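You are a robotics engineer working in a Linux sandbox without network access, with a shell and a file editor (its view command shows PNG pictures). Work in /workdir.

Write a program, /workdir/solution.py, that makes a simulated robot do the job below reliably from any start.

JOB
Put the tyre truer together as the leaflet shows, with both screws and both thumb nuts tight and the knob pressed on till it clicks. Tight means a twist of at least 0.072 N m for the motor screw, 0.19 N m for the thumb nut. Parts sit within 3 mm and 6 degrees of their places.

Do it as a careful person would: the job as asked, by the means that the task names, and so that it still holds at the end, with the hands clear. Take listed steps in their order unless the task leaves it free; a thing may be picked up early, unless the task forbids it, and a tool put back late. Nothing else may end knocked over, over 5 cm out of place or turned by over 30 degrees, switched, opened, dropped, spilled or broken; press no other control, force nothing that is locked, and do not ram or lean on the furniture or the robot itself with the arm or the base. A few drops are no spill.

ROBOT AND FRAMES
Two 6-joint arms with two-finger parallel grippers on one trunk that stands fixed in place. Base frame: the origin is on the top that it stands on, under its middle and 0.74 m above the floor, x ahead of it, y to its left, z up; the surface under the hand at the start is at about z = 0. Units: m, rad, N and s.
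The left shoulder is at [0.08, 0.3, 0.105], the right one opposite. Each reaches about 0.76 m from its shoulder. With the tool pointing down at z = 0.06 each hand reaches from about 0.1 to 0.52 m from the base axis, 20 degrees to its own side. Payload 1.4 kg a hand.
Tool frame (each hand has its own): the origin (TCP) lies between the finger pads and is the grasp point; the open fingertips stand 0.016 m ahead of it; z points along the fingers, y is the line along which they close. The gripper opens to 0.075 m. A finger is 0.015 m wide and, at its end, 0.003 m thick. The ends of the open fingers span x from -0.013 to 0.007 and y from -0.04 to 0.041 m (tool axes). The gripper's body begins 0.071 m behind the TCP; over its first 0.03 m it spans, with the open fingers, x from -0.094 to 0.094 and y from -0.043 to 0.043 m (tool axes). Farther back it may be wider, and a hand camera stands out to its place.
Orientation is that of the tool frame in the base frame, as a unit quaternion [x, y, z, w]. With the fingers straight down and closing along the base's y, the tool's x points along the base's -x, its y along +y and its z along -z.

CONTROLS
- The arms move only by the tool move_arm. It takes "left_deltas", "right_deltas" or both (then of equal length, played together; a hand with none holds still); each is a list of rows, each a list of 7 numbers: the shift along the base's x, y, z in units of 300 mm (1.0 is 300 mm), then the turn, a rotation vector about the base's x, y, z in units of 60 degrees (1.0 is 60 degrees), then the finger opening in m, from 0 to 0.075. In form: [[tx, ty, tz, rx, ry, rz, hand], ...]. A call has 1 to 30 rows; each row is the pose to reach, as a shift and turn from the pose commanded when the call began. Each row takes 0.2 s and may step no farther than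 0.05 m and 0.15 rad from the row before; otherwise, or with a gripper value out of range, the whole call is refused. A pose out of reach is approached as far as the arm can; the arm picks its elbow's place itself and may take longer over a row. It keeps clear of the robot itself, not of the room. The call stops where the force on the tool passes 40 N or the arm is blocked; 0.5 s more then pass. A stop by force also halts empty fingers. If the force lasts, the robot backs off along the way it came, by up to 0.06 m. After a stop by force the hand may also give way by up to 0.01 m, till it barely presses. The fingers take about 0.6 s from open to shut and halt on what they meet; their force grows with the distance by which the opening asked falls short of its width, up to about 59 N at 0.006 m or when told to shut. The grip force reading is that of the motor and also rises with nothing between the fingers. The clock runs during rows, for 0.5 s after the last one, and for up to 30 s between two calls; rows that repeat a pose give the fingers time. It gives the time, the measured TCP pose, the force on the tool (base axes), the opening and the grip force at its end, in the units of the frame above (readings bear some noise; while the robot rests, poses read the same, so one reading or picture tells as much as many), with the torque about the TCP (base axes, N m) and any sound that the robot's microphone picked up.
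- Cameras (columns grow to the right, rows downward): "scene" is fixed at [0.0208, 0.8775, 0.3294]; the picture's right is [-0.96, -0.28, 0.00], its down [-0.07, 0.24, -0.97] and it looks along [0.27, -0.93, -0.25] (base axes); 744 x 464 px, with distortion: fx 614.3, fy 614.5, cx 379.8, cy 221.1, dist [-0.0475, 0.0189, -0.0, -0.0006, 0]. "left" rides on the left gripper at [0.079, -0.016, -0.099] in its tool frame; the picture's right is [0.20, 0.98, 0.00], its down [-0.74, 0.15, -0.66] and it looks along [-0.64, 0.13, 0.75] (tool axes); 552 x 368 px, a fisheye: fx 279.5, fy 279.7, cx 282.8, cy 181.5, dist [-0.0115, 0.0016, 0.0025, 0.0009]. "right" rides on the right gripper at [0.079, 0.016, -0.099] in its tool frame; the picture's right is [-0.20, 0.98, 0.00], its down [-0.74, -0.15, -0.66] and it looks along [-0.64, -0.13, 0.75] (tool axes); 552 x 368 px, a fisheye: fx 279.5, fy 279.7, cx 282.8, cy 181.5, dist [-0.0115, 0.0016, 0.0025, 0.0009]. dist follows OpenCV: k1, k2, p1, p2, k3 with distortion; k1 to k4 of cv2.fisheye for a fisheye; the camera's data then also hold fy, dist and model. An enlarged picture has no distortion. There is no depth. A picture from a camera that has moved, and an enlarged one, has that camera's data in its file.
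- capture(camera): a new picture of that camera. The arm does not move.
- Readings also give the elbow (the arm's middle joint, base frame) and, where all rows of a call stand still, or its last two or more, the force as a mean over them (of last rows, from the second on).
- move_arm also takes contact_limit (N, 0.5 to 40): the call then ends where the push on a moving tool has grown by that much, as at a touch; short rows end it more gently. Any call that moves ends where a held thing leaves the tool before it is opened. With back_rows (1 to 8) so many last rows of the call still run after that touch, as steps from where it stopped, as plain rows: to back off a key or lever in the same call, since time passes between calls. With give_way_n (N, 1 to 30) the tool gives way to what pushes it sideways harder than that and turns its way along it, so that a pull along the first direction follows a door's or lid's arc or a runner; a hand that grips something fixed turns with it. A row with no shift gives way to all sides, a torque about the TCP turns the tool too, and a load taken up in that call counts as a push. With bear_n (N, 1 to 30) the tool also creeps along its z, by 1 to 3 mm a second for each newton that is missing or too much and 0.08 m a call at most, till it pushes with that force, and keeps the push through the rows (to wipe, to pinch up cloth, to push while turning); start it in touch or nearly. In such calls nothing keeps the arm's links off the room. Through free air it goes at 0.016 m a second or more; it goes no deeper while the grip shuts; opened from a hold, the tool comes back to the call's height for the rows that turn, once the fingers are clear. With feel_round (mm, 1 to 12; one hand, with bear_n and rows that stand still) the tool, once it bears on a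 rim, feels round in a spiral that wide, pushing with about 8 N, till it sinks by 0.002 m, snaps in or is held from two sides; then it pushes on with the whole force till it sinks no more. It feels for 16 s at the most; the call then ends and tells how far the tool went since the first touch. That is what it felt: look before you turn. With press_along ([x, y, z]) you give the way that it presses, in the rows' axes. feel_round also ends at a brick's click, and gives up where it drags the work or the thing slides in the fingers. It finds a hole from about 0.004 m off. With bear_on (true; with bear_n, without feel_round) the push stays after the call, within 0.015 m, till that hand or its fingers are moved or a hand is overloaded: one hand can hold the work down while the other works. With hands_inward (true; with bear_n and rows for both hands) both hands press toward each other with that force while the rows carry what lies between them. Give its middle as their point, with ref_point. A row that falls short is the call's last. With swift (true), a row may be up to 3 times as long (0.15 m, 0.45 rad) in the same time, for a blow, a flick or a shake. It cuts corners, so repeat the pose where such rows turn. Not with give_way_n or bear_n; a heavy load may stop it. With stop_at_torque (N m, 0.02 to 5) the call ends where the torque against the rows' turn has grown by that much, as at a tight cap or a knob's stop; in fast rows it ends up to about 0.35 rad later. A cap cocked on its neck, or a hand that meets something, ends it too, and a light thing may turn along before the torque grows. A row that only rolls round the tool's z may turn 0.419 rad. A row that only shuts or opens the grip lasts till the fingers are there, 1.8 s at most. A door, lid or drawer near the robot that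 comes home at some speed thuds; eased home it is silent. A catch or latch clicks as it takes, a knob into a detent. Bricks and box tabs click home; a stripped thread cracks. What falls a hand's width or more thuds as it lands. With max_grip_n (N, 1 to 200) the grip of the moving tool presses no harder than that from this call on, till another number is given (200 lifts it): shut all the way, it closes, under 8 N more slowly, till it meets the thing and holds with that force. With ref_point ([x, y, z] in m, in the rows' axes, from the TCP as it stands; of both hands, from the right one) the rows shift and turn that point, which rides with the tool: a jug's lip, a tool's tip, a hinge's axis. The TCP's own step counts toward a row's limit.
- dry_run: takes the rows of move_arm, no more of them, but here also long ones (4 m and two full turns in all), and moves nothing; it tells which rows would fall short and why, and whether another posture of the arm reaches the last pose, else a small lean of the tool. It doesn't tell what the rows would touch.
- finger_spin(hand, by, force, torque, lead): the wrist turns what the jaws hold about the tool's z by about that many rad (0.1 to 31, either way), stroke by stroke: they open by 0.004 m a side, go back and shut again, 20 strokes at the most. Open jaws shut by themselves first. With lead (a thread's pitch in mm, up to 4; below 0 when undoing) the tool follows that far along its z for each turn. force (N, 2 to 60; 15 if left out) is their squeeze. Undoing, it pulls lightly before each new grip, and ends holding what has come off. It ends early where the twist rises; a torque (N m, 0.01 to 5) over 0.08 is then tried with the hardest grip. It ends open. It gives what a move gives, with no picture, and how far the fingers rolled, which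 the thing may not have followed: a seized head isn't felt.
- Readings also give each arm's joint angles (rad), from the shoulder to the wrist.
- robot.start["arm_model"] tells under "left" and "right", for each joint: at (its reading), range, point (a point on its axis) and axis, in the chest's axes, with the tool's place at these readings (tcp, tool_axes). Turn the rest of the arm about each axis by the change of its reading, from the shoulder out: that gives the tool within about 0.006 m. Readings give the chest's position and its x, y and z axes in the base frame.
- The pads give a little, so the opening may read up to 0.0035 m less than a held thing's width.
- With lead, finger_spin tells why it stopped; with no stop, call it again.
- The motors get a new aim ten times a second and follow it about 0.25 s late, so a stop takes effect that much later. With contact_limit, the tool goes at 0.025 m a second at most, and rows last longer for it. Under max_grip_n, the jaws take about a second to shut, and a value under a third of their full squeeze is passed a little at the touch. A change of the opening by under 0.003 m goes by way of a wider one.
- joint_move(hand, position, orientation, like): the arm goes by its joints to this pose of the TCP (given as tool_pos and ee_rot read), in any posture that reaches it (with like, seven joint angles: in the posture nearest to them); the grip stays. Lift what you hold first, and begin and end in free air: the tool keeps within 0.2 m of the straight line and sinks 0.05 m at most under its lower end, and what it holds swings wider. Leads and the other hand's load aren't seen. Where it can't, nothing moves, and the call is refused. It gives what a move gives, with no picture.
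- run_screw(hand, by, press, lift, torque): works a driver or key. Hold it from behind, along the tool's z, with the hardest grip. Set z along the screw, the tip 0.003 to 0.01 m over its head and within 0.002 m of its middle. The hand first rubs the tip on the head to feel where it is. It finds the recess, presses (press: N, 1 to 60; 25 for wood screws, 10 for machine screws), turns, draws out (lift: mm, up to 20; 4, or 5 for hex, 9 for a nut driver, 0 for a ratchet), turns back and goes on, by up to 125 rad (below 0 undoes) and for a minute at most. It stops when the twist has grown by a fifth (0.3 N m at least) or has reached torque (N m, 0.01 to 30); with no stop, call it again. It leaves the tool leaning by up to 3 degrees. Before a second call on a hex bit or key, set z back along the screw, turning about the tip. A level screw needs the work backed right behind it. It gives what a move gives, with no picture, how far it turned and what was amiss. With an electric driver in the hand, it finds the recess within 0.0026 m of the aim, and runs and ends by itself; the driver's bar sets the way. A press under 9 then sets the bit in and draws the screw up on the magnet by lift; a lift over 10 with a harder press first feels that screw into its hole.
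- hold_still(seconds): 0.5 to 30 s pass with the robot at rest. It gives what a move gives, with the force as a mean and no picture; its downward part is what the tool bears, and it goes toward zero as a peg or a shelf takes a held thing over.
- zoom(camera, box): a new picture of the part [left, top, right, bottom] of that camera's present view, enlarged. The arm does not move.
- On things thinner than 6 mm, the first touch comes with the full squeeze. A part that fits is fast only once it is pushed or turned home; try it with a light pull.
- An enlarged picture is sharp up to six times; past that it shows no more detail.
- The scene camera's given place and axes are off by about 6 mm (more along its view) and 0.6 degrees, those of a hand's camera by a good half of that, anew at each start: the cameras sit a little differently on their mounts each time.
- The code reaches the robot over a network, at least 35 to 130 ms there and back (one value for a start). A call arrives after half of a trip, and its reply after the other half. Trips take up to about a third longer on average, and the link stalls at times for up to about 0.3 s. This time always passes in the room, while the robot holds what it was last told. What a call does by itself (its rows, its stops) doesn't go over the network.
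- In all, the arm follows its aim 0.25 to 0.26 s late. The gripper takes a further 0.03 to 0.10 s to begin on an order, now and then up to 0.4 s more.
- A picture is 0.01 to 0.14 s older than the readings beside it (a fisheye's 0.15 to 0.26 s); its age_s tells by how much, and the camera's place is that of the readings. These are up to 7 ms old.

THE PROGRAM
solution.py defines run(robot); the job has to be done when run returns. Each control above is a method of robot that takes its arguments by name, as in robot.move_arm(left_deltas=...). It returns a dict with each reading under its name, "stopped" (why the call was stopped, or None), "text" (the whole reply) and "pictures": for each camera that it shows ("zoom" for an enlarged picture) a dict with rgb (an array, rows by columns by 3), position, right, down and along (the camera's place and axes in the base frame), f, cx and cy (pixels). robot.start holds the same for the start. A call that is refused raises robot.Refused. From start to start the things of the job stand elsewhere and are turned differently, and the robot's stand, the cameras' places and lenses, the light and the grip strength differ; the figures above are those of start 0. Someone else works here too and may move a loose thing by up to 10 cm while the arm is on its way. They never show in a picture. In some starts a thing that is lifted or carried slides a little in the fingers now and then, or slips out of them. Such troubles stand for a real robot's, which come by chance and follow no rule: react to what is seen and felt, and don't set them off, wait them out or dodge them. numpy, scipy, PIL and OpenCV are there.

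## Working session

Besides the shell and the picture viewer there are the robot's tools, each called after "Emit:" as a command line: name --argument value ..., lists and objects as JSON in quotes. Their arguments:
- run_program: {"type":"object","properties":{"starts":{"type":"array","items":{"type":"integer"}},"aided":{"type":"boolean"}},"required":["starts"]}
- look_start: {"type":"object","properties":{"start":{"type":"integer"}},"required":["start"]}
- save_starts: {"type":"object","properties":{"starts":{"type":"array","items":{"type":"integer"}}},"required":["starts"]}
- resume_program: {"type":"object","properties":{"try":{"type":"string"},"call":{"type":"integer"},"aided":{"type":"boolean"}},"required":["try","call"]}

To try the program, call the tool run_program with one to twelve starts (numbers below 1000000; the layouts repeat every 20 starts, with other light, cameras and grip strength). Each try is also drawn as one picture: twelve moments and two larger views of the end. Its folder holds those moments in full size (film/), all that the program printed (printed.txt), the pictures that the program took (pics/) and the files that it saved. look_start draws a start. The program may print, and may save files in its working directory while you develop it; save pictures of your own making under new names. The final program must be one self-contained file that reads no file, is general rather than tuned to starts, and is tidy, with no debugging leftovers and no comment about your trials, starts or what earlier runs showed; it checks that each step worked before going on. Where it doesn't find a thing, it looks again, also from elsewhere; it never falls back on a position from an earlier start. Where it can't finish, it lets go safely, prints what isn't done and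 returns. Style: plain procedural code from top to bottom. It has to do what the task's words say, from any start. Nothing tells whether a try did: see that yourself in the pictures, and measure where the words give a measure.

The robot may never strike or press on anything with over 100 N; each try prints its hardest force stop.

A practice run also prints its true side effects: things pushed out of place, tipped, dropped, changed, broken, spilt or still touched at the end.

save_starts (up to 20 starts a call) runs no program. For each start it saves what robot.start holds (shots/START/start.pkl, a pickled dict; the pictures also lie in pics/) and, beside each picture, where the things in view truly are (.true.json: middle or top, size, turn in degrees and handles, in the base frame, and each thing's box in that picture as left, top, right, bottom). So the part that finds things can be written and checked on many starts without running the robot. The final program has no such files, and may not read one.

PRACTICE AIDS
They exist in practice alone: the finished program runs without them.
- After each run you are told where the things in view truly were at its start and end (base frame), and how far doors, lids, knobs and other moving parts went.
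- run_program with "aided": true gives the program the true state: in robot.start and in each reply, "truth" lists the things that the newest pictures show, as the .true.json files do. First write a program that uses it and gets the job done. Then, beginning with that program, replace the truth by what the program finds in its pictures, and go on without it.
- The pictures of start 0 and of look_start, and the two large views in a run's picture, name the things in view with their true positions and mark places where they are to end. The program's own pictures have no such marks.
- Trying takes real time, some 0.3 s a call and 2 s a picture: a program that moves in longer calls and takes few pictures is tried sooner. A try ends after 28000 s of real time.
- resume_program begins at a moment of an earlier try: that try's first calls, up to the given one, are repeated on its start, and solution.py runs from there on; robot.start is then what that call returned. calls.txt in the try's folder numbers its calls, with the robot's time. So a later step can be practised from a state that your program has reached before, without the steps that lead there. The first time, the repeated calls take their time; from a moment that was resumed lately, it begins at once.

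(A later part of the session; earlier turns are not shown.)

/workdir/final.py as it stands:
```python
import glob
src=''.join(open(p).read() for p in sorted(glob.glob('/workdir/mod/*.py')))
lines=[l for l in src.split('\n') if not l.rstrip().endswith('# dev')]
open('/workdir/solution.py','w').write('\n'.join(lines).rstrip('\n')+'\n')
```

```bash
cd /workdir; cp -r mod mod_v7; python final.py; sed -n 1,480p solution.py
```

```text
import cv2
import numpy as np
from scipy.spatial import ConvexHull
from scipy.spatial.transform import Rotation

# ---------------------------------------------------------------- poses and arm kinematics

SIDE = {'left': 1.0, 'right': -1.0}
JOINT_LOW = np.array([-2.5, -1.53, -1.15, -3.107, -1.53, -2.059])
JOINT_HIGH = np.array([2.5, 2.05, 1.479, -0.035, 1.53, 2.059])
FLIP = np.diag([-1.0, 1.0, -1.0])
UP = np.array([0.0, 0.0, 1.0])
MM = 0.001
MAT_Z = 0.006


def rx(a):
    c, s = np.cos(a), np.sin(a)
    return np.array([[1, 0, 0], [0, c, -s], [0, s, c]])


def ry(a):
    c, s = np.cos(a), np.sin(a)
    return np.array([[c, 0, s], [0, 1, 0], [-s, 0, c]])


def rz(a):
    c, s = np.cos(a), np.sin(a)
    return np.array([[c, -s, 0], [s, c, 0], [0, 0, 1]])


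def turn(v):
    return cv2.Rodrigues(np.array(v, float))[0]


def rotvec(R):
    return Rotation.from_matrix(R).as_rotvec()


def pose(R=np.eye(3), p=(0, 0, 0)):
    T = np.eye(4)
    T[:3, :3], T[:3, 3] = R, p
    return T


def inv(T):
    return pose(T[:3, :3].T, -T[:3, :3].T @ T[:3, 3])


def apply(T, P):
    return np.asarray(P) @ T[:3, :3].T + T[:3, 3]


def shifted(T, v):
    return pose(T[:3, :3], T[:3, 3] + v)


def nudge(T, d):
    """T shifted by d[:3] and turned by d[3:] about its own origin, in the outer axes."""
    return pose(turn(d[3:]) @ T[:3, :3], T[:3, 3] + d[:3])


def offset(A, B):
    """The nudge that takes B to A."""
    return np.r_[A[:3, 3] - B[:3, 3], rotvec(A[:3, :3] @ B[:3, :3].T)]


def swung(T, centre, v):
    """T turned by the rotation vector v about a point."""
    R = turn(v)
    return pose(R, centre - R @ centre) @ T


def heading(T):
    return np.arctan2(T[1, 0], T[0, 0])


def tilt(T):
    return np.arccos(np.clip(T[2, 2], -1, 1))


def norm(v):
    return np.linalg.norm(v, axis=-1)


def shoulder(hand):
    return np.array([0.06, 0.3 * SIDE[hand], 0.105])


def chain(hand, a):
    """Tool pose, joint points and joint axes at the joint angles a."""
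    R0, p0 = rz(a[0]), shoulder(hand)
    R1, p1 = R0 @ ry(a[1]), p0 + R0[:, 0] * 0.02
    R2, p2 = R1 @ ry(a[2]), p1 + R1[:, 2] * 0.264
    R3, p3 = R2 @ ry(a[3]), p2 + R2 @ [0.245, 0, 0.06]
    R5, p4 = R3 @ rx(a[4]) @ rz(a[5]), p3 - R3[:, 2] * 0.074
    T = pose(R5 @ FLIP, p4 + R5 @ [-0.044, 0, -0.1665])
    return T, np.array([p0, p1, p2, p3, p4, p4]), np.array([R0[:, 2], R0[:, 1], R0[:, 1], R0[:, 1], R3[:, 0], R5[:, 2]])


def fk(hand, a):
    return chain(hand, a)[0]


def ik(hand, T):
    """Joint angles for a tool pose, or None beyond the arm's length."""
    R5 = T[:3, :3] @ FLIP
    w = T[:3, 3] - R5 @ [-0.044, 0, -0.1665] - shoulder(hand)
    a0 = np.arctan2(w[1], w[0])
    M = rz(-a0) @ R5
    pitch = np.arctan2(M[0, 2], M[2, 2])
    r, z = np.hypot(w[0], w[1]) - 0.02 + 0.074 * np.sin(pitch), w[2] + 0.074 * np.cos(pitch)
    upper, fore = 0.264, np.hypot(0.245, 0.06)
    c = (r * r + z * z - upper ** 2 - fore ** 2) / (2 * upper * fore)
    if abs(c) > 1:
        return None
    a1 = np.arctan2(r, z) - np.arctan2(fore * np.sqrt(1 - c * c), upper + fore * c)
    a2 = np.arccos(c) - np.arctan2(0.245, 0.06)
    return np.array([a0, a1, a2, pitch - a1 - a2, -np.arcsin(np.clip(M[1, 2], -1, 1)), np.arctan2(M[1, 0], M[1, 1])])


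def hand_pose(p, yaw=0.0, lean=0.0, toward=0.0):
    """Fingers down at p, then tipped by lean so that they point along the bearing toward."""
    return pose(rz(toward) @ ry(-lean) @ rz(yaw - toward) @ FLIP, p)


def outward(hand, T):
    """The level direction from the shoulder to a pose."""
    d = (T[:3, 3] - shoulder(hand)) * [1, 1, 0]
    return d / norm(d)


def sideways(hand, T):
    x, y, _ = outward(hand, T)
    return np.array([-y, x, 0])


# ---------------------------------------------------------------- pictures and the mat's grid

GRID = 0.05

link, arms, mat, world = {}, {}, {}, {}


def project(pic, P):
    """Pixels of points given in the camera's axes."""
    return P[..., :2] / np.maximum(P[..., 2:], MM) * pic['f'] + [pic['cx'], pic['cy']]


def tool_of(pic):
    return pic['T'] @ inv(arms[pic['hand']]['mount'])


def sample(img, uv):
    m = uv.reshape(uv.shape[0], -1, 2).astype(np.float32)
    return cv2.remap(img, m[..., 0], m[..., 1], cv2.INTER_LINEAR).reshape(uv.shape[:-1] + img.shape[2:])


def inside(pic, uv, margin=3):
    return ((uv > margin) & (uv < np.array(pic['rgb'].shape[1::-1]) - 1 - margin)).all(-1)


def mat_mask(pic):
    f = cv2.GaussianBlur(pic['rgb'].astype(np.float32), (0, 0), 1.0) + 8
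    green = np.minimum(np.log(f[..., 1] / f[..., 0]) - 0.12, np.log(f[..., 1] / f[..., 2]))
    return ((green > 0.03) & (f[..., 1] > 38)).astype(np.uint8)


def top_view(pic, img, T, corner, size, res, z=MAT_Z):
    """The picture as seen from above on the plane at z; rows run along x, columns along y."""
    K = np.array([[pic['f'], 0, pic['cx']], [0, pic['f'], pic['cy']], [0, 0, 1]])
    H = K @ (inv(T) @ np.array([[0, res, corner[0]], [res, 0, corner[1]], [0, 0, z], [0, 0, 1]]))[:3]
    out = cv2.warpPerspective(img, H, (size[1], size[0]), flags=cv2.INTER_LINEAR | cv2.WARP_INVERSE_MAP)
    out[H[2, 0] * np.arange(size[1]) + H[2, 1] * np.arange(size[0])[:, None] + H[2, 2] < 0.01] = 0
    return out


def grid_points(pic, T):
    """Points on the mat's heavy lines: rays in camera axes, the axis across each line, strength."""
    n, corner = 520, T[:2, 3] - 0.26
    light = top_view(pic, np.log(pic['rgb'][..., :2].astype(np.float32).mean(2) + 10), T, corner, (n, n), MM)
    clear = cv2.erode(top_view(pic, mat_mask(pic), T, corner, (n, n), MM), np.ones((9, 9), np.uint8), borderValue=0) > 0
    rays, axes, power = [], [], []
    for axis, (img, ok) in enumerate([(light, clear), (light.T.copy(), clear.T)]):
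        s = cv2.GaussianBlur(img, (9, 7), sigmaX=3, sigmaY=0.7)
        ridge = np.minimum(s - np.roll(s, 3, 0), s - np.roll(s, -3, 0))
        before, after = np.roll(s, 1, 0), np.roll(s, -1, 0)
        peak = ok & (s > before) & (s >= after) & (ridge > 0.012) & (np.arange(n) % 3 == 0)
        i, j = np.nonzero(peak & (ridge >= cv2.dilate(ridge * ok, np.ones((27, 1), np.uint8))))
        fine = i + 0.5 * (before - after)[i, j] / (before + after - 2 * s)[i, j]
        xy = np.c_[fine, j] if axis == 0 else np.c_[j, fine]
        rays.append(apply(inv(T), np.c_[xy * MM + corner, np.full(len(i), MAT_Z)]))
        axes.append(np.full(len(i), axis))
        power.append(np.minimum(ridge[i, j], 0.08))
    return np.vstack(rays), np.concatenate(axes), np.concatenate(power)


def fit_grid(pic, T, origin):
    """Camera pose near T that puts the heavy lines on the grid through origin, and its information matrix."""
    prior, total = np.diag(np.repeat([0.012 ** -2, 0.06 ** -2], 3)), np.zeros(6)
    coarse = [(8, 0.12), (8, 0.14), (6, 0.17), (5, 0.2), (4, 0.3), (3, 0.3), (2, 0.3), (1, 0.3)]
    fine = [(2, 0.3), (1, 0.3), (0.7, 0.3), (0.5, 0.3), (0.5, 0.3)]
    for stages in (coarse, fine):
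        rays, axis, power = grid_points(pic, T)
        if len(rays) < 60:
            return None
        k = np.arange(len(axis))
        for tolerance, radius in stages:
            v = rays @ T[:3, :3].T
            v *= ((MAT_Z - T[2, 3]) / v[:, 2])[:, None]
            flat = norm(v[:, :2])
            w = power / 0.05 * np.exp(-(flat / max(radius, np.percentile(flat, 30))) ** 4)
            across = (v + T[:3, 3])[k, axis] - origin[axis]
            if not total.any():
                wave = w * np.exp(2j * np.pi * across / GRID)
                phase = np.array([np.angle(wave[axis == a].sum()) for a in (0, 1)]) / (2 * np.pi) * GRID
                T, across = shifted(T, np.r_[-phase, 0]), across - phase[axis]
            error = (across + GRID / 2) % GRID - GRID / 2
            n = np.eye(3)[axis]
            n[:, 2] = -v[k, axis] / v[:, 2]
            J = np.c_[n, np.cross(v, n)]
            sigma = 0.006 * norm(v) * norm(n) * (1 + tolerance / 2)
            w = w / (1 + (error / (tolerance * MM)) ** 2) ** 2 / sigma ** 2
            H = J.T @ (J * w[:, None])
            step = -np.linalg.solve(H + prior, J.T @ (w * error) + prior @ total)
            T, total = nudge(T, step), total + step
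    good = np.abs(error) < MM
    if min((good & (axis == a)).sum() for a in (0, 1)) < 40 or power[good].sum() < 0.6 * power.sum():
        return None
    return T, H


# ---------------------------------------------------------------- solids and their outlines (sizes in mm)

def box(x0, x1, y0, y1, z0, z1, look=''):
    return dict(kind='box', lo=np.array([x0, y0, z0]) * MM, hi=np.array([x1, y1, z1]) * MM, look=look)


def rod(axis, at, a0, a1, r0, r1=None, look=''):
    """A cylinder or cone along one of the axes."""
    return dict(kind='rod', axis=axis, c=np.insert(np.array(at, float), axis, 0) * MM, a=(a0 * MM, a1 * MM),
                r=(r0 * MM, (r0 if r1 is None else r1) * MM), look=look)


def hole(at, z, r):
    return dict(kind='hole', c=np.array([*at, z]) * MM, r=r * MM, look='')


def line(a, b):
    return dict(kind='line', a=np.array(a) * MM, b=np.array(b) * MM, look='')


def hull(points):
    """A convex solid whose outline is not used."""
    points = np.array(points) * MM
    return dict(kind='hull', points=points, planes=np.unique(ConvexHull(points).equations.round(6), axis=0), look='')


def moved(model, T):
    """Boxes, rods and holes at an upright pose that is turned by whole quarters."""
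    out = []
    for solid in map(dict, model):
        if solid['kind'] == 'box':
            solid['lo'], solid['hi'] = np.sort(apply(T, [solid['lo'], solid['hi']]), 0)
        else:
            solid['c'] = apply(T, solid['c'])
        if solid['kind'] == 'rod':
            way = T[:3, solid['axis']]
            k = solid['axis'] = int(np.abs(way).argmax())
            solid['a'], solid['r'] = zip(*sorted(zip(np.array(solid['a']) * way[k] + solid['c'][k], solid['r'])))
            solid['c'][k] = 0
        out.append(solid)
    return out


def corners(solid):
    """Points that span a solid."""
    if solid['kind'] == 'box':
        return np.where(np.indices((2, 2, 2)).reshape(3, -1).T, solid['hi'], solid['lo'])
    if solid['kind'] == 'rod':
        E, k, t = np.eye(3), solid['axis'], np.arange(16)[:, None] * np.pi / 8
        ring = np.cos(t) * E[(k + 1) % 3] + np.sin(t) * E[(k + 2) % 3]
        return np.vstack([solid['c'] + a * E[k] + r * ring for a, r in zip(solid['a'], solid['r'])])
    return solid.get('points', np.zeros((0, 3)))


def span(model):
    return np.vstack([corners(solid) for solid in model])


def distance(solid, P):
    """How far points lie outside a solid."""
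    if solid['kind'] == 'box':
        d = np.maximum(solid['lo'] - P, P - solid['hi'])
    elif solid['kind'] == 'rod':
        k = solid['axis']
        d = np.c_[norm(np.delete(P - solid['c'], k, 1)) - max(solid['r']),
                  np.maximum(solid['a'][0] - P[:, k], P[:, k] - solid['a'][1])]
    elif solid['kind'] == 'hull':
        return (P @ solid['planes'][:, :3].T + solid['planes'][:, 3]).max(1)
    else:
        return np.full(len(P), np.inf)
    return norm(np.maximum(d, 0)) + np.minimum(d.max(1), 0)


def paint(img, pic, model, O, value, grow=0.0):
    """Fill in where the picture shows a model."""
    for solid in model:
        P = apply(inv(pic['T']) @ O, corners(solid))
        P = P[P[:, 2] > 0.005]
        if len(P) > 2:
            rim = cv2.convexHull(np.clip(project(pic, P), -9999, 9999).round().astype(np.int32))
            cv2.fillConvexPoly(img, rim, value)
            cv2.polylines(img, [rim], True, value, int(np.clip(2 * grow * pic['f'] / P[:, 2].mean(), 1, 99)))


def spaced(length, gap, least=1):
    n = max(least, int(length / gap + 0.4137))
    return (np.arange(n)[:, None] + 0.5) / n


def outline(solid, eye, gap):
    """Points and tangents of those edges of a solid that face the eye."""
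    E, points, tangents = np.eye(3), [np.zeros((0, 3))], [np.zeros((0, 3))]

    def segment(a, b):
        u = spaced(norm(b - a), gap)
        points.append(a + u * (b - a))
        tangents.append(np.tile((b - a) / norm(b - a), (len(u), 1)))

    def circle(centre, axis, r, facing):
        t = 2 * np.pi * spaced(2 * np.pi * r, gap, 16)
        n = np.cos(t) * E[(axis + 1) % 3] + np.sin(t) * E[(axis + 2) % 3]
        n = n[facing(centre + r * n, n)]
        points.append(centre + r * n)
        tangents.append(np.cross(E[axis], n))

    if solid['kind'] == 'line':
        segment(solid['a'], solid['b'])
    elif solid['kind'] == 'hole' and eye[2] > solid['c'][2]:
        circle(solid['c'], 2, solid['r'], lambda p, n: np.ones(len(p), bool))
    elif solid['kind'] == 'box':
        ends, front = np.array([solid['lo'], solid['hi']]), np.array([eye < solid['lo'], eye > solid['hi']])
        for k in range(3):
            i, j = (k + 1) % 3, (k + 2) % 3
            for si, sj in ((0, 0), (0, 1), (1, 0), (1, 1)):
                if front[si, i] or front[sj, j]:
                    corner = ends[si, i] * E[i] + ends[sj, j] * E[j]
                    segment(corner + ends[0, k] * E[k], corner + ends[1, k] * E[k])
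    elif solid['kind'] == 'rod':
        k, (a0, a1), (r0, r1) = solid['axis'], solid['a'], solid['r']
        slope, foot, head = (r0 - r1) / (a1 - a0), solid['c'] + a0 * E[k], solid['c'] + a1 * E[k]
        for centre, r, cap in ((foot, r0, eye[k] < a0), (head, r1, eye[k] > a1)):
            circle(centre, k, r, lambda p, n: cap | (((eye - p) * (n + slope * E[k])).sum(1) > 0))
        v, i, j = eye - foot, (k + 1) % 3, (k + 2) % 3
        c = (r0 - slope * v[k]) / max(np.hypot(v[i], v[j]), 1e-6)
        for t in np.arctan2(v[j], v[i]) + np.arccos(c) * np.array([-1, 1]) if abs(c) < 0.95 else ():
            n = np.cos(t) * E[i] + np.sin(t) * E[j]
            segment(foot + r0 * n, head + r1 * n)
    return np.vstack(points), np.vstack(tangents)


def entry(solid, eye, D, grow=0.0):
    """Where the rays eye + t D first enter a solid; inf for those that miss it."""
    with np.errstate(divide='ignore', invalid='ignore'):
        if solid['kind'] == 'box':
            a, b = (solid['lo'] - grow - eye) / D, (solid['hi'] + grow - eye) / D
            t0, t1 = np.minimum(a, b).max(1), np.maximum(a, b).min(1)
        elif solid['kind'] == 'rod':
            k = solid['axis']
            o, d = np.delete(eye - solid['c'], k), np.delete(D, k, 1)
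            A, B = (d * d).sum(1), d @ o
            root = np.sqrt(B * B - A * (o @ o - (min(solid['r']) + grow) ** 2))
            a, b = (solid['a'][0] - grow - eye[k]) / D[:, k], (solid['a'][1] + grow - eye[k]) / D[:, k]
            t0, t1 = np.maximum((-B - root) / A, np.minimum(a, b)), np.minimum((-B + root) / A, np.maximum(a, b))
        elif solid['kind'] == 'hull':
            rate = D @ solid['planes'][:, :3].T
            t = (grow - solid['planes'] @ np.r_[eye, 1]) / rate
            t0, t1 = np.where(rate < 0, t, -np.inf).max(1), np.where(rate > 0, t, np.inf).min(1)
        else:
            return np.full(len(D), np.inf)
        return np.where((t0 < t1) & (t0 > 0), t0, np.inf)


def hidden(model, O, eye, P, grow):
    """Which of the points P the model at the pose O hides from the eye."""
    eye, P = apply(inv(O), eye), apply(inv(O), P)
    out = np.zeros(len(P), bool)
    for solid in model:
        out |= entry(solid, eye, P - eye, grow) < 1
    return out


def seen_edges(pic, model, O, others, gap):
    """Points and tangents, in the model's axes, of the edges that the picture shows."""
    eye = pic['T'][:3, 3]
    parts = [outline(s, apply(inv(O), eye), gap) for s in model if s['look'] != 'vague']
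    P, tangent = np.vstack([q[0] for q in parts]), np.vstack([q[1] for q in parts])
    ok = inside(pic, project(pic, apply(inv(pic['T']) @ O, P)), 6)
    P, tangent = P[ok], tangent[ok]
    ok = ~hidden(model, O, eye, apply(O, P), -0.2 * MM)
    for other, at in [*others, (pic['fingers'], tool_of(pic))]:
        ok &= ~hidden(other, at, eye, apply(O, P), 0.4 * MM)
    return P[ok], tangent[ok]


def image_normals(pic, P, tangent):
    uv = project(pic, P)
    t = project(pic, P + 1e-4 * tangent) - uv
    return uv, np.stack([-t[..., 1], t[..., 0]], -1) / (norm(t)[..., None] + 1e-12)


def tone(pic):
    if 'tone' not in pic:
        pic['tone'] = cv2.GaussianBlur(np.sqrt(pic['rgb'].astype(np.float32) / 255), (0, 0), 0.7)
    return pic['tone']


def find_edges(pic, uv, normal, reach):
    """Offset along its normal, in pixels, and strength of the likeliest edge near each point."""
    s = np.arange(-reach - 1.5, reach + 1.75, 0.5)
    along = np.c_[-normal[:, 1], normal[:, 0]]
    spots = (uv[:, None, None] + s[:, None, None] * normal[:, None, None]
             + np.array([-2.0, 0, 2.0])[:, None] * along[:, None, None])
    profile = sample(tone(pic), spots).mean(2)
    step, s = norm(profile[:, 4:] - profile[:, :-4]), s[2:-2]
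    peak = np.zeros_like(step, bool)
    peak[:, 1:-1] = (step[:, 1:-1] > step[:, :-2]) & (step[:, 1:-1] >= step[:, 2:])
    score = np.where(peak, np.sqrt(step) * np.exp(-0.5 * (s / (0.7 * reach)) ** 2), 0)
    j, k = np.clip(score.argmax(1), 1, len(s) - 2), np.arange(len(uv))
    a, b, c = step[k, j - 1], step[k, j], step[k, j + 1]
    return s[j] + 0.25 * np.clip((a - c) / np.minimum(a + c - 2 * b, -1e-6), -2, 2), np.where(score.max(1) > 0, b, 0)


def fit_edges(pics, model, O, spread, reaches=(2, 1.4, 1, 0.7, 0.5, 0.4), others=(), gap=MM, anchor=None):
    """Pose of a model near O from its edges, and the share of them that the pictures bear out.

    spread: how far (m, rad; outer axes) the pose may be from the anchor. reaches: search widths in mm.
    """
    anchor = O if anchor is None else anchor
    prior, share = np.diag(np.maximum(spread, 1e-7) ** -2.0), 0.0
    for stage, reach in enumerate(reaches):
        if stage % 3 == 0:
            edges = [seen_edges(pic, model, O, others, gap) for pic in pics]
        H, g, found = prior.copy(), -prior @ offset(O, anchor), []
        for pic, (P, tangent) in zip(pics, edges):
            if len(P) < 4:
                continue
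            M = inv(pic['T']) @ O
            Q = apply(M, P)
            uv, normal = image_normals(pic, Q, tangent @ M[:3, :3].T)
            scale = pic['f'] / np.median(Q[:, 2])
            width = max(reach * MM * scale, 2.0)
            error, strength = find_edges(pic, uv, normal, width)
            push = np.c_[normal, -(normal * Q[:, :2]).sum(1) / Q[:, 2]] * (pic['f'] / Q[:, 2:]) @ pic['T'][:3, :3].T
            J = np.c_[push, np.cross(P @ O[:3, :3].T, push)]
            w = np.clip((strength - 0.02) / 0.1, 0, 1) / (1 + (error / (0.35 * width)) ** 2) ** 2
            w /= 1 + (0.25 * MM * scale) ** 2
            H, g = H + J.T @ (J * w[:, None]), g + J.T @ (w * error)
            found.append((strength > 0.03) & (np.abs(error) < max(0.25 * MM * scale, 1.0)))
        if not found:
            return O, 0.0
        O, share = nudge(O, np.linalg.solve(H, g)), np.concatenate(found).sum() / max(sum(map(len, found)), 25)
    return O, share


def search_edges(pics, model, poses, others=(), gap=MM, blur=0.4):
    """Of many poses close together, the one whose outline lies best on the pictures' edges."""
    stack, score = np.array(poses), np.zeros(len(poses))
    middle = poses[np.argmin(norm(stack[:, :3, 3] - stack[:, :3, 3].mean(0)))]
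    for pic in pics:
        P, tangent = seen_edges(pic, model, middle, others, gap)
        if len(P) < 4:
            continue
        M = inv(pic['T']) @ middle
        normal = image_normals(pic, apply(M, P), tangent @ M[:3, :3].T)[1]
        width = max(blur * MM * pic['f'] / np.median(apply(M, P)[:, 2]), 1.0)
        img = cv2.GaussianBlur(tone(pic), (0, 0), 0.6 * width)
        M = inv(pic['T']) @ stack
        uv = project(pic, P @ M[:, :3, :3].transpose(0, 2, 1) + M[:, None, :3, 3])
```

```bash
cd /workdir; cat mod/c_arm.py mod/d_parts.py
```

```text
# ---------------------------------------------------------------- the arms and where they truly are

OPEN = 0.075
FISHEYE_SIZE = (552, 368)
# Errors of one arm: joint offsets, joint sag per N m, shift and turn of its foot, shift and turn of its tool.
ARM_SPREAD = np.r_[[0.03] * 6, 0.004, 0.008, 0.02, 0.02, [0.003] * 3, [0.004] * 3, [0.002] * 3, [0.008] * 3]
MAT_SPREAD = np.array([0.025, 0.025, 0.03])
FIX_NOISE = np.diag(np.repeat([0.6 * MM, 0.002], 3) ** 2)
TIP_LINES = [((5.25, -0.05, 15.5), (-5.67, -0.2, 14.85)), ((-5.67, -0.2, 14.85), (-27.1, 0.35, -9)),
             ((6, 2.92, 14), (6, 7.09, -9)), ((5.25, 1.35, 16.5), (5.25, 2.55, 16.4))]
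FINGER = [(16.5, -6, 5.5, 2.6), (-9, -27, 8, 7.1), (-50, -80, 9, 24)]


class Trouble(Exception):
    """A step that cannot be done as things stand."""


def connect(robot):
    link.update(robot=robot, reply=robot.start, heard='')
    world.update(board=None, bed=None, fitted=[], loose=[], placed=None, released=None, failed=[], choice=None)
    mat.update(origin=None, errors=np.zeros(2 * len(ARM_SPREAD) + 3), fixes=[],
               doubt=np.diag(np.r_[ARM_SPREAD, ARM_SPREAD, MAT_SPREAD] ** 2))
    for hand in SIDE:
        pic = robot.start['pictures'][hand]
        u, _, v = np.linalg.svd(np.array([pic['right'], pic['down'], pic['along']]).T)
        arms[hand] = dict(aim=read_pose(hand), jaws=OPEN, lens=(pic['f'], pic['cx'], pic['cy']), trim=np.zeros(6),
                          mount=inv(read_pose(hand)) @ pose(u @ v, pic['position']), fixed_at=np.zeros(6),
                          lead=np.zeros(6), side=1, load=None, parked=False)


def reading(hand, name):
    return np.array(link['reply'][hand + '_' + name])


def read_pose(hand):
    return pose(Rotation.from_quat(reading(hand, 'ee_rot')).as_matrix(), reading(hand, 'tool_pos'))


def gravity_load(hand, a):
    """Torques that the arm's weight puts on the four joints that sag."""
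    T, at, axis = chain(hand, a)
    masses = [(1.5, (at[1] + at[2]) / 2), (1.0, (at[2] + at[3]) / 2), (0.4, at[3]), (1.0, 0.6 * at[4] + 0.4 * T[:3, 3])]
    return np.array([sum(9.8 * m * (axis[j, 1] * (p - at[j])[0] - axis[j, 0] * (p - at[j])[1]) for m, p in masses[j - 1:])
                     for j in (1, 2, 3, 4)])


def arm_errors(hand):
    """One arm's share of the estimated errors: its joints', the pose of its foot and that of its tool."""
    e, m = mat['errors'][(hand == 'right') * len(ARM_SPREAD):], mat['errors'][-3:]
    foot = pose(rz(m[2]), [m[0], m[1], 0]) @ shifted(swung(np.eye(4), shoulder(hand), e[13:16]), e[10:13])
    return e[:6], e[6:10], foot, nudge(np.eye(4), e[16:22])


def true_pose(hand, a):
    """Where the tool is at the read angles a, and how that pose depends on the errors."""
    (bias, sag, foot, tool), load = arm_errors(hand), gravity_load(hand, a)
    T, at, axis = chain(hand, a + bias + np.r_[0, sag * load, 0])
    T, at, axis = foot @ T @ tool, apply(foot, at), axis @ foot[:3, :3].T
    joints = np.vstack([np.cross(axis, T[:3, 3] - at).T, axis.T])
    whole = np.eye(6)
    whole[:3, 3:] = np.cross(np.eye(3), T[:3, 3] - shoulder(hand)).T
    J, first = np.zeros((6, len(mat['errors']))), (hand == 'right') * len(ARM_SPREAD)
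    J[:, first:first + len(ARM_SPREAD)] = np.c_[joints, joints[:, 1:5] * load, whole, np.kron(np.eye(2), T[:3, :3])]
    J[:, -3:] = np.c_[np.eye(6)[:, :2], np.r_[np.cross(UP, T[:3, 3]), UP]]
    return T, J


def angles_for(hand, T):
    """Read joint angles at which the tool truly has the pose T, or None."""
    bias, sag, foot, tool = arm_errors(hand)
    a = ik(hand, inv(foot) @ T @ inv(tool))
    return None if a is None else a - bias - np.r_[0, sag * gravity_load(hand, a - bias), 0]


def spare(hand, T):
    """How far the joint nearest to its limit is from it at the pose T, as it reads and as it truly stands."""
    read = angles_for(hand, T)
    if read is None:
        return -1.0
    bent = fk(hand, read + arm_errors(hand)[0])
    true = ik(hand, shifted(bent, 0.7 * (fk(hand, read) - bent)[:3, 3]))
    return -1.0 if true is None else min(np.minimum(a - JOINT_LOW, JOINT_HIGH - a).min() for a in (read, true))


def read_angles(hand):
    a = ik(hand, read_pose(hand))
    if a is None:
        q, s = reading(hand, 'joint angles'), SIDE[hand]
        a = np.array([-s * q[0], q[1], q[3] - np.pi / 2, q[4] - np.pi / 2, s * (q[5] - np.pi / 2), s * q[6]])
    return a


def tool_pose(hand):
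    """Best estimate of the tool's true pose; near the last fix, that fix decides."""
    a, arm = read_angles(hand), arms[hand]
    near = np.exp(-(norm(a - arm['fixed_at']) / 0.4) ** 2)
    return nudge(true_pose(hand, a)[0], near * arm['trim'])


CELLS = [GRID * np.array([i, j, 0, 0, 0, 0]) for i in (0, -1, 1) for j in (0, -1, 1)]


def solve_errors():
    """Fit the arms' errors to all fixes."""
    A = np.diag(np.r_[ARM_SPREAD, ARM_SPREAD, MAT_SPREAD] ** -2)
    g = -A @ mat['errors']
    for taken in mat['fixes']:
        expected, J = true_pose(taken['hand'], taken['angles'])
        r = offset(taken['camera'] @ inv(arms[taken['hand']]['mount']), expected)
        A, g = A + J.T @ taken['weight'] @ J, g + r @ taken['weight'] @ J
    mat['doubt'] = np.linalg.inv(A)
    mat['errors'] = mat['errors'] + mat['doubt'] @ g


def learn(hand, T, H):
    """Take in a measured tool pose, whose place is known only to whole cells of the grid."""
    a, noise = read_angles(hand), np.linalg.inv(H) + FIX_NOISE
    expected, J = true_pose(hand, a)
    r = offset(T, expected) + np.array(CELLS)
    misfit = (r @ np.linalg.inv(J @ mat['doubt'] @ J.T + noise) * r).sum(1)
    if misfit.min() > 300:
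        return False
    T = nudge(T, CELLS[misfit.argmin()])
    if all(taken['hand'] != hand or norm(taken['angles'] - a) > 0.2 for taken in mat['fixes']):
        mat['fixes'].append(dict(hand=hand, angles=a, camera=T @ arms[hand]['mount'], weight=np.linalg.inv(noise)))
        solve_errors()
        solve_errors()
    residue = offset(T, true_pose(hand, a)[0])
    arms[hand].update(trim=np.linalg.solve(H + np.linalg.inv(4 * FIX_NOISE), H @ residue), fixed_at=a)
    return True


def finger_solids(gap):
    return [hull([(x, s * (y + gap / MM / 2), z) for z, x0, x1, thick in FINGER[i:i + 2] for x in (x0, x1) for y in (0, thick)])
            for s in (-1, 1) for i in (0, 1)]


def place_picture(pic, hand):
    mount = arms[hand]['mount']
    pic.update(hand=hand, T=tool_pose(hand) @ mount, fingers=finger_solids(max(reading(hand, 'finger_gap'), 0) + MM))
    return pic


def zoom(hand, centre, half):
    """An enlarged picture; centre and half width are slopes from the camera's axis."""
    f, cx, cy = arms[hand]['lens']
    rim = np.array(centre) + half * np.array([[-1, 0], [1, 0], [0, -1], [0, 1]])
    r = np.maximum(norm(rim), 1e-6)[:, None]
    px = rim / r * np.arctan(r) * f + [cx, cy]
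    size = FISHEYE_SIZE
    low, high = np.clip(px.min(0), 0, np.array(size) - 40), np.clip(px.max(0), 40, size)
    reply = link['robot'].zoom(camera=hand, box=[float(v) for v in (*low, *high)])
    return place_picture(dict(reply['pictures']['zoom']), hand)


def look_at(hand, p, radius):
    c = apply(inv(tool_pose(hand) @ arms[hand]['mount']), p)
    return zoom(hand, c[:2] / c[2], max(radius / c[2], 0.165))


def fix(hand):
    """A wide picture, with the camera's pose measured on the mat's grid where enough of that shows."""
    pic = zoom(hand, (0, -0.05), 0.8)
    found = fit_grid(pic, pic['T'], np.zeros(2) if mat['origin'] is None else mat['origin'])
    pic['fixed'] = False
    if found:
        T, H = found
        if mat['origin'] is None:
            mat['origin'] = pic['T'][:2, 3] - T[:2, 3]
            T = shifted(T, np.r_[mat['origin'], 0])
        tool, lever = T @ inv(arms[hand]['mount']), np.eye(6)
        lever[:3, 3:] = np.cross(np.eye(3), T[:3, 3] - tool[:3, 3]).T
        pic['fixed'] = learn(hand, tool, lever.T @ H @ lever + np.eye(6))
    return place_picture(pic, hand)


def fingertip_offset(hand):
    """How far the open fingertips are, in the hand's own picture, from where its mount puts them."""
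    mount = arms[hand]['mount']
    tip = apply(inv(mount), [0, 0, 0.008])
    pic = dict(zoom(hand, tip[:2] / tip[2], 0.42), T=mount, fingers=[])
    model = [line(*[(x, s * (y + OPEN / MM / 2), z) for x, y, z in ends]) for s in (-1, 1) for ends in TIP_LINES]
    steps = np.arange(-10.5, 10.6, 0.75) * MM
    tries = [pose(p=mount[:3, :3] @ [x, y, z]) for x in steps for y in steps for z in steps[::2]]
    O = search_edges([pic], model, tries)
    O, _ = fit_edges([pic], model, O, [0.005] * 3 + [0] * 3, (0.8, 0.6, 0.4, 0.3), gap=0.5 * MM)
    return O[:3, 3]


def play(hand, aims, jaws=None, **options):
    """Run through commanded poses, one a row; False if that was cut short."""
    arm = arms[hand]
    arm.update(jaws=arm['jaws'] if jaws is None else float(np.clip(jaws, 0, OPEN)), parked=False)
    for first in range(0, len(aims), 30):
        part = aims[first:first + 30]
        rows = [[*map(float, offset(T, arm['aim']) / np.repeat([0.3, np.pi / 3], 3)), arm['jaws']] for T in part]
        reply = link['robot'].move_arm(**{hand + '_deltas': rows}, **options)
        link.update(reply=reply, heard=link['heard'] + str(reply.get('heard') or ''))
        arm['aim'] = part[-1]
        if reply.get('heard'): say('HEARD', reply['heard'])  # dev
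        if reply['stopped'] or any('out of reach' in key for key in reply):
            say('CUT', reply['stopped'], {k: v for k, v in reply.items() if 'reach' in k}, 'aim', ik(hand, part[-1]), 'read', read_angles(hand))  # dev
            arm['aim'] = read_pose(hand)
            return False
    return True


def between(A, B, step=0.045, angle=0.14):
    """Poses after A, up to B, along a straight line."""
    d = offset(B, A)
    n = int(max(norm(d[:3]) / step, norm(d[3:]) / angle)) + 1
    return [nudge(A, d * i / n) for i in range(1, n + 1)]


def within_reach(hand, T):
    """A commanded pose, tipped outward if the wrist or the elbow could not take it as it is."""
    for lean in np.arange(0, 0.3, 0.01):
        tipped = swung(T, T[:3, 3], -lean * sideways(hand, T))
        a = ik(hand, tipped)
        if a is not None and a[2] > JOINT_LOW[2] - 0.05 and a[3] < JOINT_HIGH[3]:
            return tipped
    return T


def glide(hand, stops, jaws=None, step=0.045, **options):
    """Run in straight lines through commanded poses."""
    stops = [arms[hand]['aim'], *[within_reach(hand, T) for T in stops]]
    return play(hand, [T for A, B in zip(stops, stops[1:]) for T in between(A, B, step)], jaws, **options)


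def command(hand, T):
    """The command that stands for a true pose, with the lead that the arm has been found to need here."""
    a = angles_for(hand, T)
    if a is None:
        raise Trouble('a pose is out of reach')
    return nudge(fk(hand, a), arms[hand]['lead'])


def set_jaws(hand, jaws, rows=3, **options):
    play(hand, [arms[hand]['aim']] * rows, jaws, **options)


# ---------------------------------------------------------------- the kit (mm; each part stands on z = 0)

def mirrored(make):
    return [solid for s in (-1, 1) for solid in make(s)]


def dowel(at):
    return [rod(2, at, 16, 25, 2.5, look='metal'), rod(2, at, 25, 27, 2.5, 1.3, 'metal')]


def post(s):
    y = sorted((21 * s, 31 * s))
    return [box(-18.8, 6, *y, 16, 39.7, 'red'), box(-18.8, -13.3, *y, 39.7, 46, 'red'), box(-8.5, 6, *y, 39.7, 46, 'red'),
            rod(2, (-1, 26 * s), 46, 73.2, 2.5, look='metal'), rod(2, (-1, 26 * s), 73.2, 74, 2.5, 2.15, 'metal')]


def wheel(s):
    return [rod(0, (0, 15.8), *sorted((31.5 * s, 36 * s)), 4.3, look='metal'),
            rod(0, (0, 15.8), *sorted((36 * s, 47 * s)), 11.3, look='dark')]


MODEL = {
    'bed': [box(-66, 66, -82, 82, 0, 16, 'metal'), box(20, 59, 36, 78, 16, 35.5, 'dark'),
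            rod(2, (39, 57), 35.5, 44, 3, look='metal'), rod(2, (39, 57), 44, 46, 3, 1.8, 'metal'),
            hole((52, -18), 16, 2.3), hole((52, -58), 16, 2.3), *mirrored(post),
            *dowel((20, -62)), *dowel((52, -38)), *dowel((-36, 38)), *dowel((-36, -38))],
    'knob': [rod(2, (0, 0), 0, 16, 11, look='metal')],
    'motor': [box(-32, 32, -41.3, 8, 0, 4.5, 'red'), *[hole(at, 4.5, 2.7) for at in ((-20, 0), (0, 0), (20, 0), (24, -32))],
              box(-28, 6, -37.5, -20.5, 4.5, 17.6, 'red'), rod(0, (-29, 26), -41.3, -34.8, 17.6, look='metal'),
              rod(0, (-29, 26), -30, -22, 14.1, look='metal'), rod(0, (-29, 26), -22, -2, 14.2, look='yellow'),
              rod(0, (-29, 26), -2, 6, 14.1, look='metal'), rod(0, (-29, 26), 6, 12, 13.4, look='dark')],
    'screw': [rod(2, (0, 0), 0, 1, 1.5, 2.5, 'vague'), rod(2, (0, 0), 1, 10.8, 2.55, look='metal'),
              rod(2, (0, 0), 10.8, 13.8, 4.5, look='metal'), rod(2, (0, 0), 13.8, 15, 4.5, 3.63, 'metal'), hole((0, 0), 15, 2.88)],
    'spindle': [rod(0, (0, 15.8), -3.2, 3.2, 15.8, look='metal'), rod(0, (0, 15.8), -31.5, 31.5, 2, look='metal'),
                *mirrored(wheel)],
    'clamp': [box(-35, 35, -12.5, 12.5, 12.1, 18.7, 'red'), box(-32, -20, -12, 12, 0, 12.1, 'red'),
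              box(20, 32, -12, 12, 0, 12.1, 'red'), hole((-26, 5.5), 18.7, 2.8), hole((26, 5.5), 18.7, 2.8)],
    'nut': [rod(2, (0, 0), 0, 4, 6, look='vague'), rod(2, (0, 0), 4, 14.2, 12.3, look='brass'), hole((0, 0), 14.2, 2.5)],
    'block': [box(-54, 54, -9.4, 9.4, 0, 37.5, 'dark'), box(-54, -30, -0.4, 13.7, 12, 38.3, 'orange'),
              box(30, 54, -0.4, 13.7, 12, 38.3, 'orange')],
}
# A point on the axis of each round part, and that axis.
ROUND = {'knob': ((0, 0, 0), UP), 'screw': ((0, 0, 0), UP), 'nut': ((0, 0, 0), UP), 'spindle': ((0, 0, 15.8 * MM), (1, 0, 0))}
# How a part lies when it has fallen over.
FALLEN = {'screw': ry(1.37), 'nut': ry(0.56)}
BOARD = np.array([0.165, 0.43])
# On and round the board: the screwdriver in its stand, three holders, the leaflet and the walls.
FIXTURES = [box(-2.5, 42.5, 267.5, 312.5, 0, 33), rod(2, (19, 294), 33, 97, 20), box(-82, -58, 121, 189, 0, 5),
            box(67, 83, -221, -213, 0, 24), box(67, 83, -177, -169, 0, 24),
            hull([(x, y, z) for y in (-250, 250) for x, z in ((170, -6), (363, 260), (400, -6))]),
            box(-400, 500, -700, -590, -6, 900), box(370, 500, -700, 700, -6, 900)]
# The robot's own feet and mast, in the base frame.
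FEET = [rod(2, (30, 0), 0, 70, 52), rod(2, (30, 0), 70, 500, 25), *mirrored(lambda s: [
    box(20, 100, 300 * s - 102, 300 * s + 102, 0, 8), rod(2, (60, 300 * s), 0, 60, 45), rod(2, (60, 300 * s), 60, 170, 68)])]


def rests(kind):
    return [np.eye(3), FALLEN[kind]] if kind in FALLEN else [np.eye(3)]


def on_bed(x, y, z, degrees=-90):
    return pose(rz(np.radians(degrees)), np.array([x, y, z]) * MM)


# The leaflet's steps: each part with its seat on the bed.
STEPS = [('knob', on_bed(39, 57, 36.2)), ('motor', on_bed(52, -38, 16)), ('screw', on_bed(52, -18, 10)),
         ('screw', on_bed(52, -58, 10)), ('spindle', on_bed(-10.9, 0, 25.9)), ('clamp', on_bed(-6.5, 0, 47.8)),
         ('nut', on_bed(-1, 26, 67)), ('nut', on_bed(-1, -26, 67)), ('block', on_bed(-37.7, 0, 16))]
```

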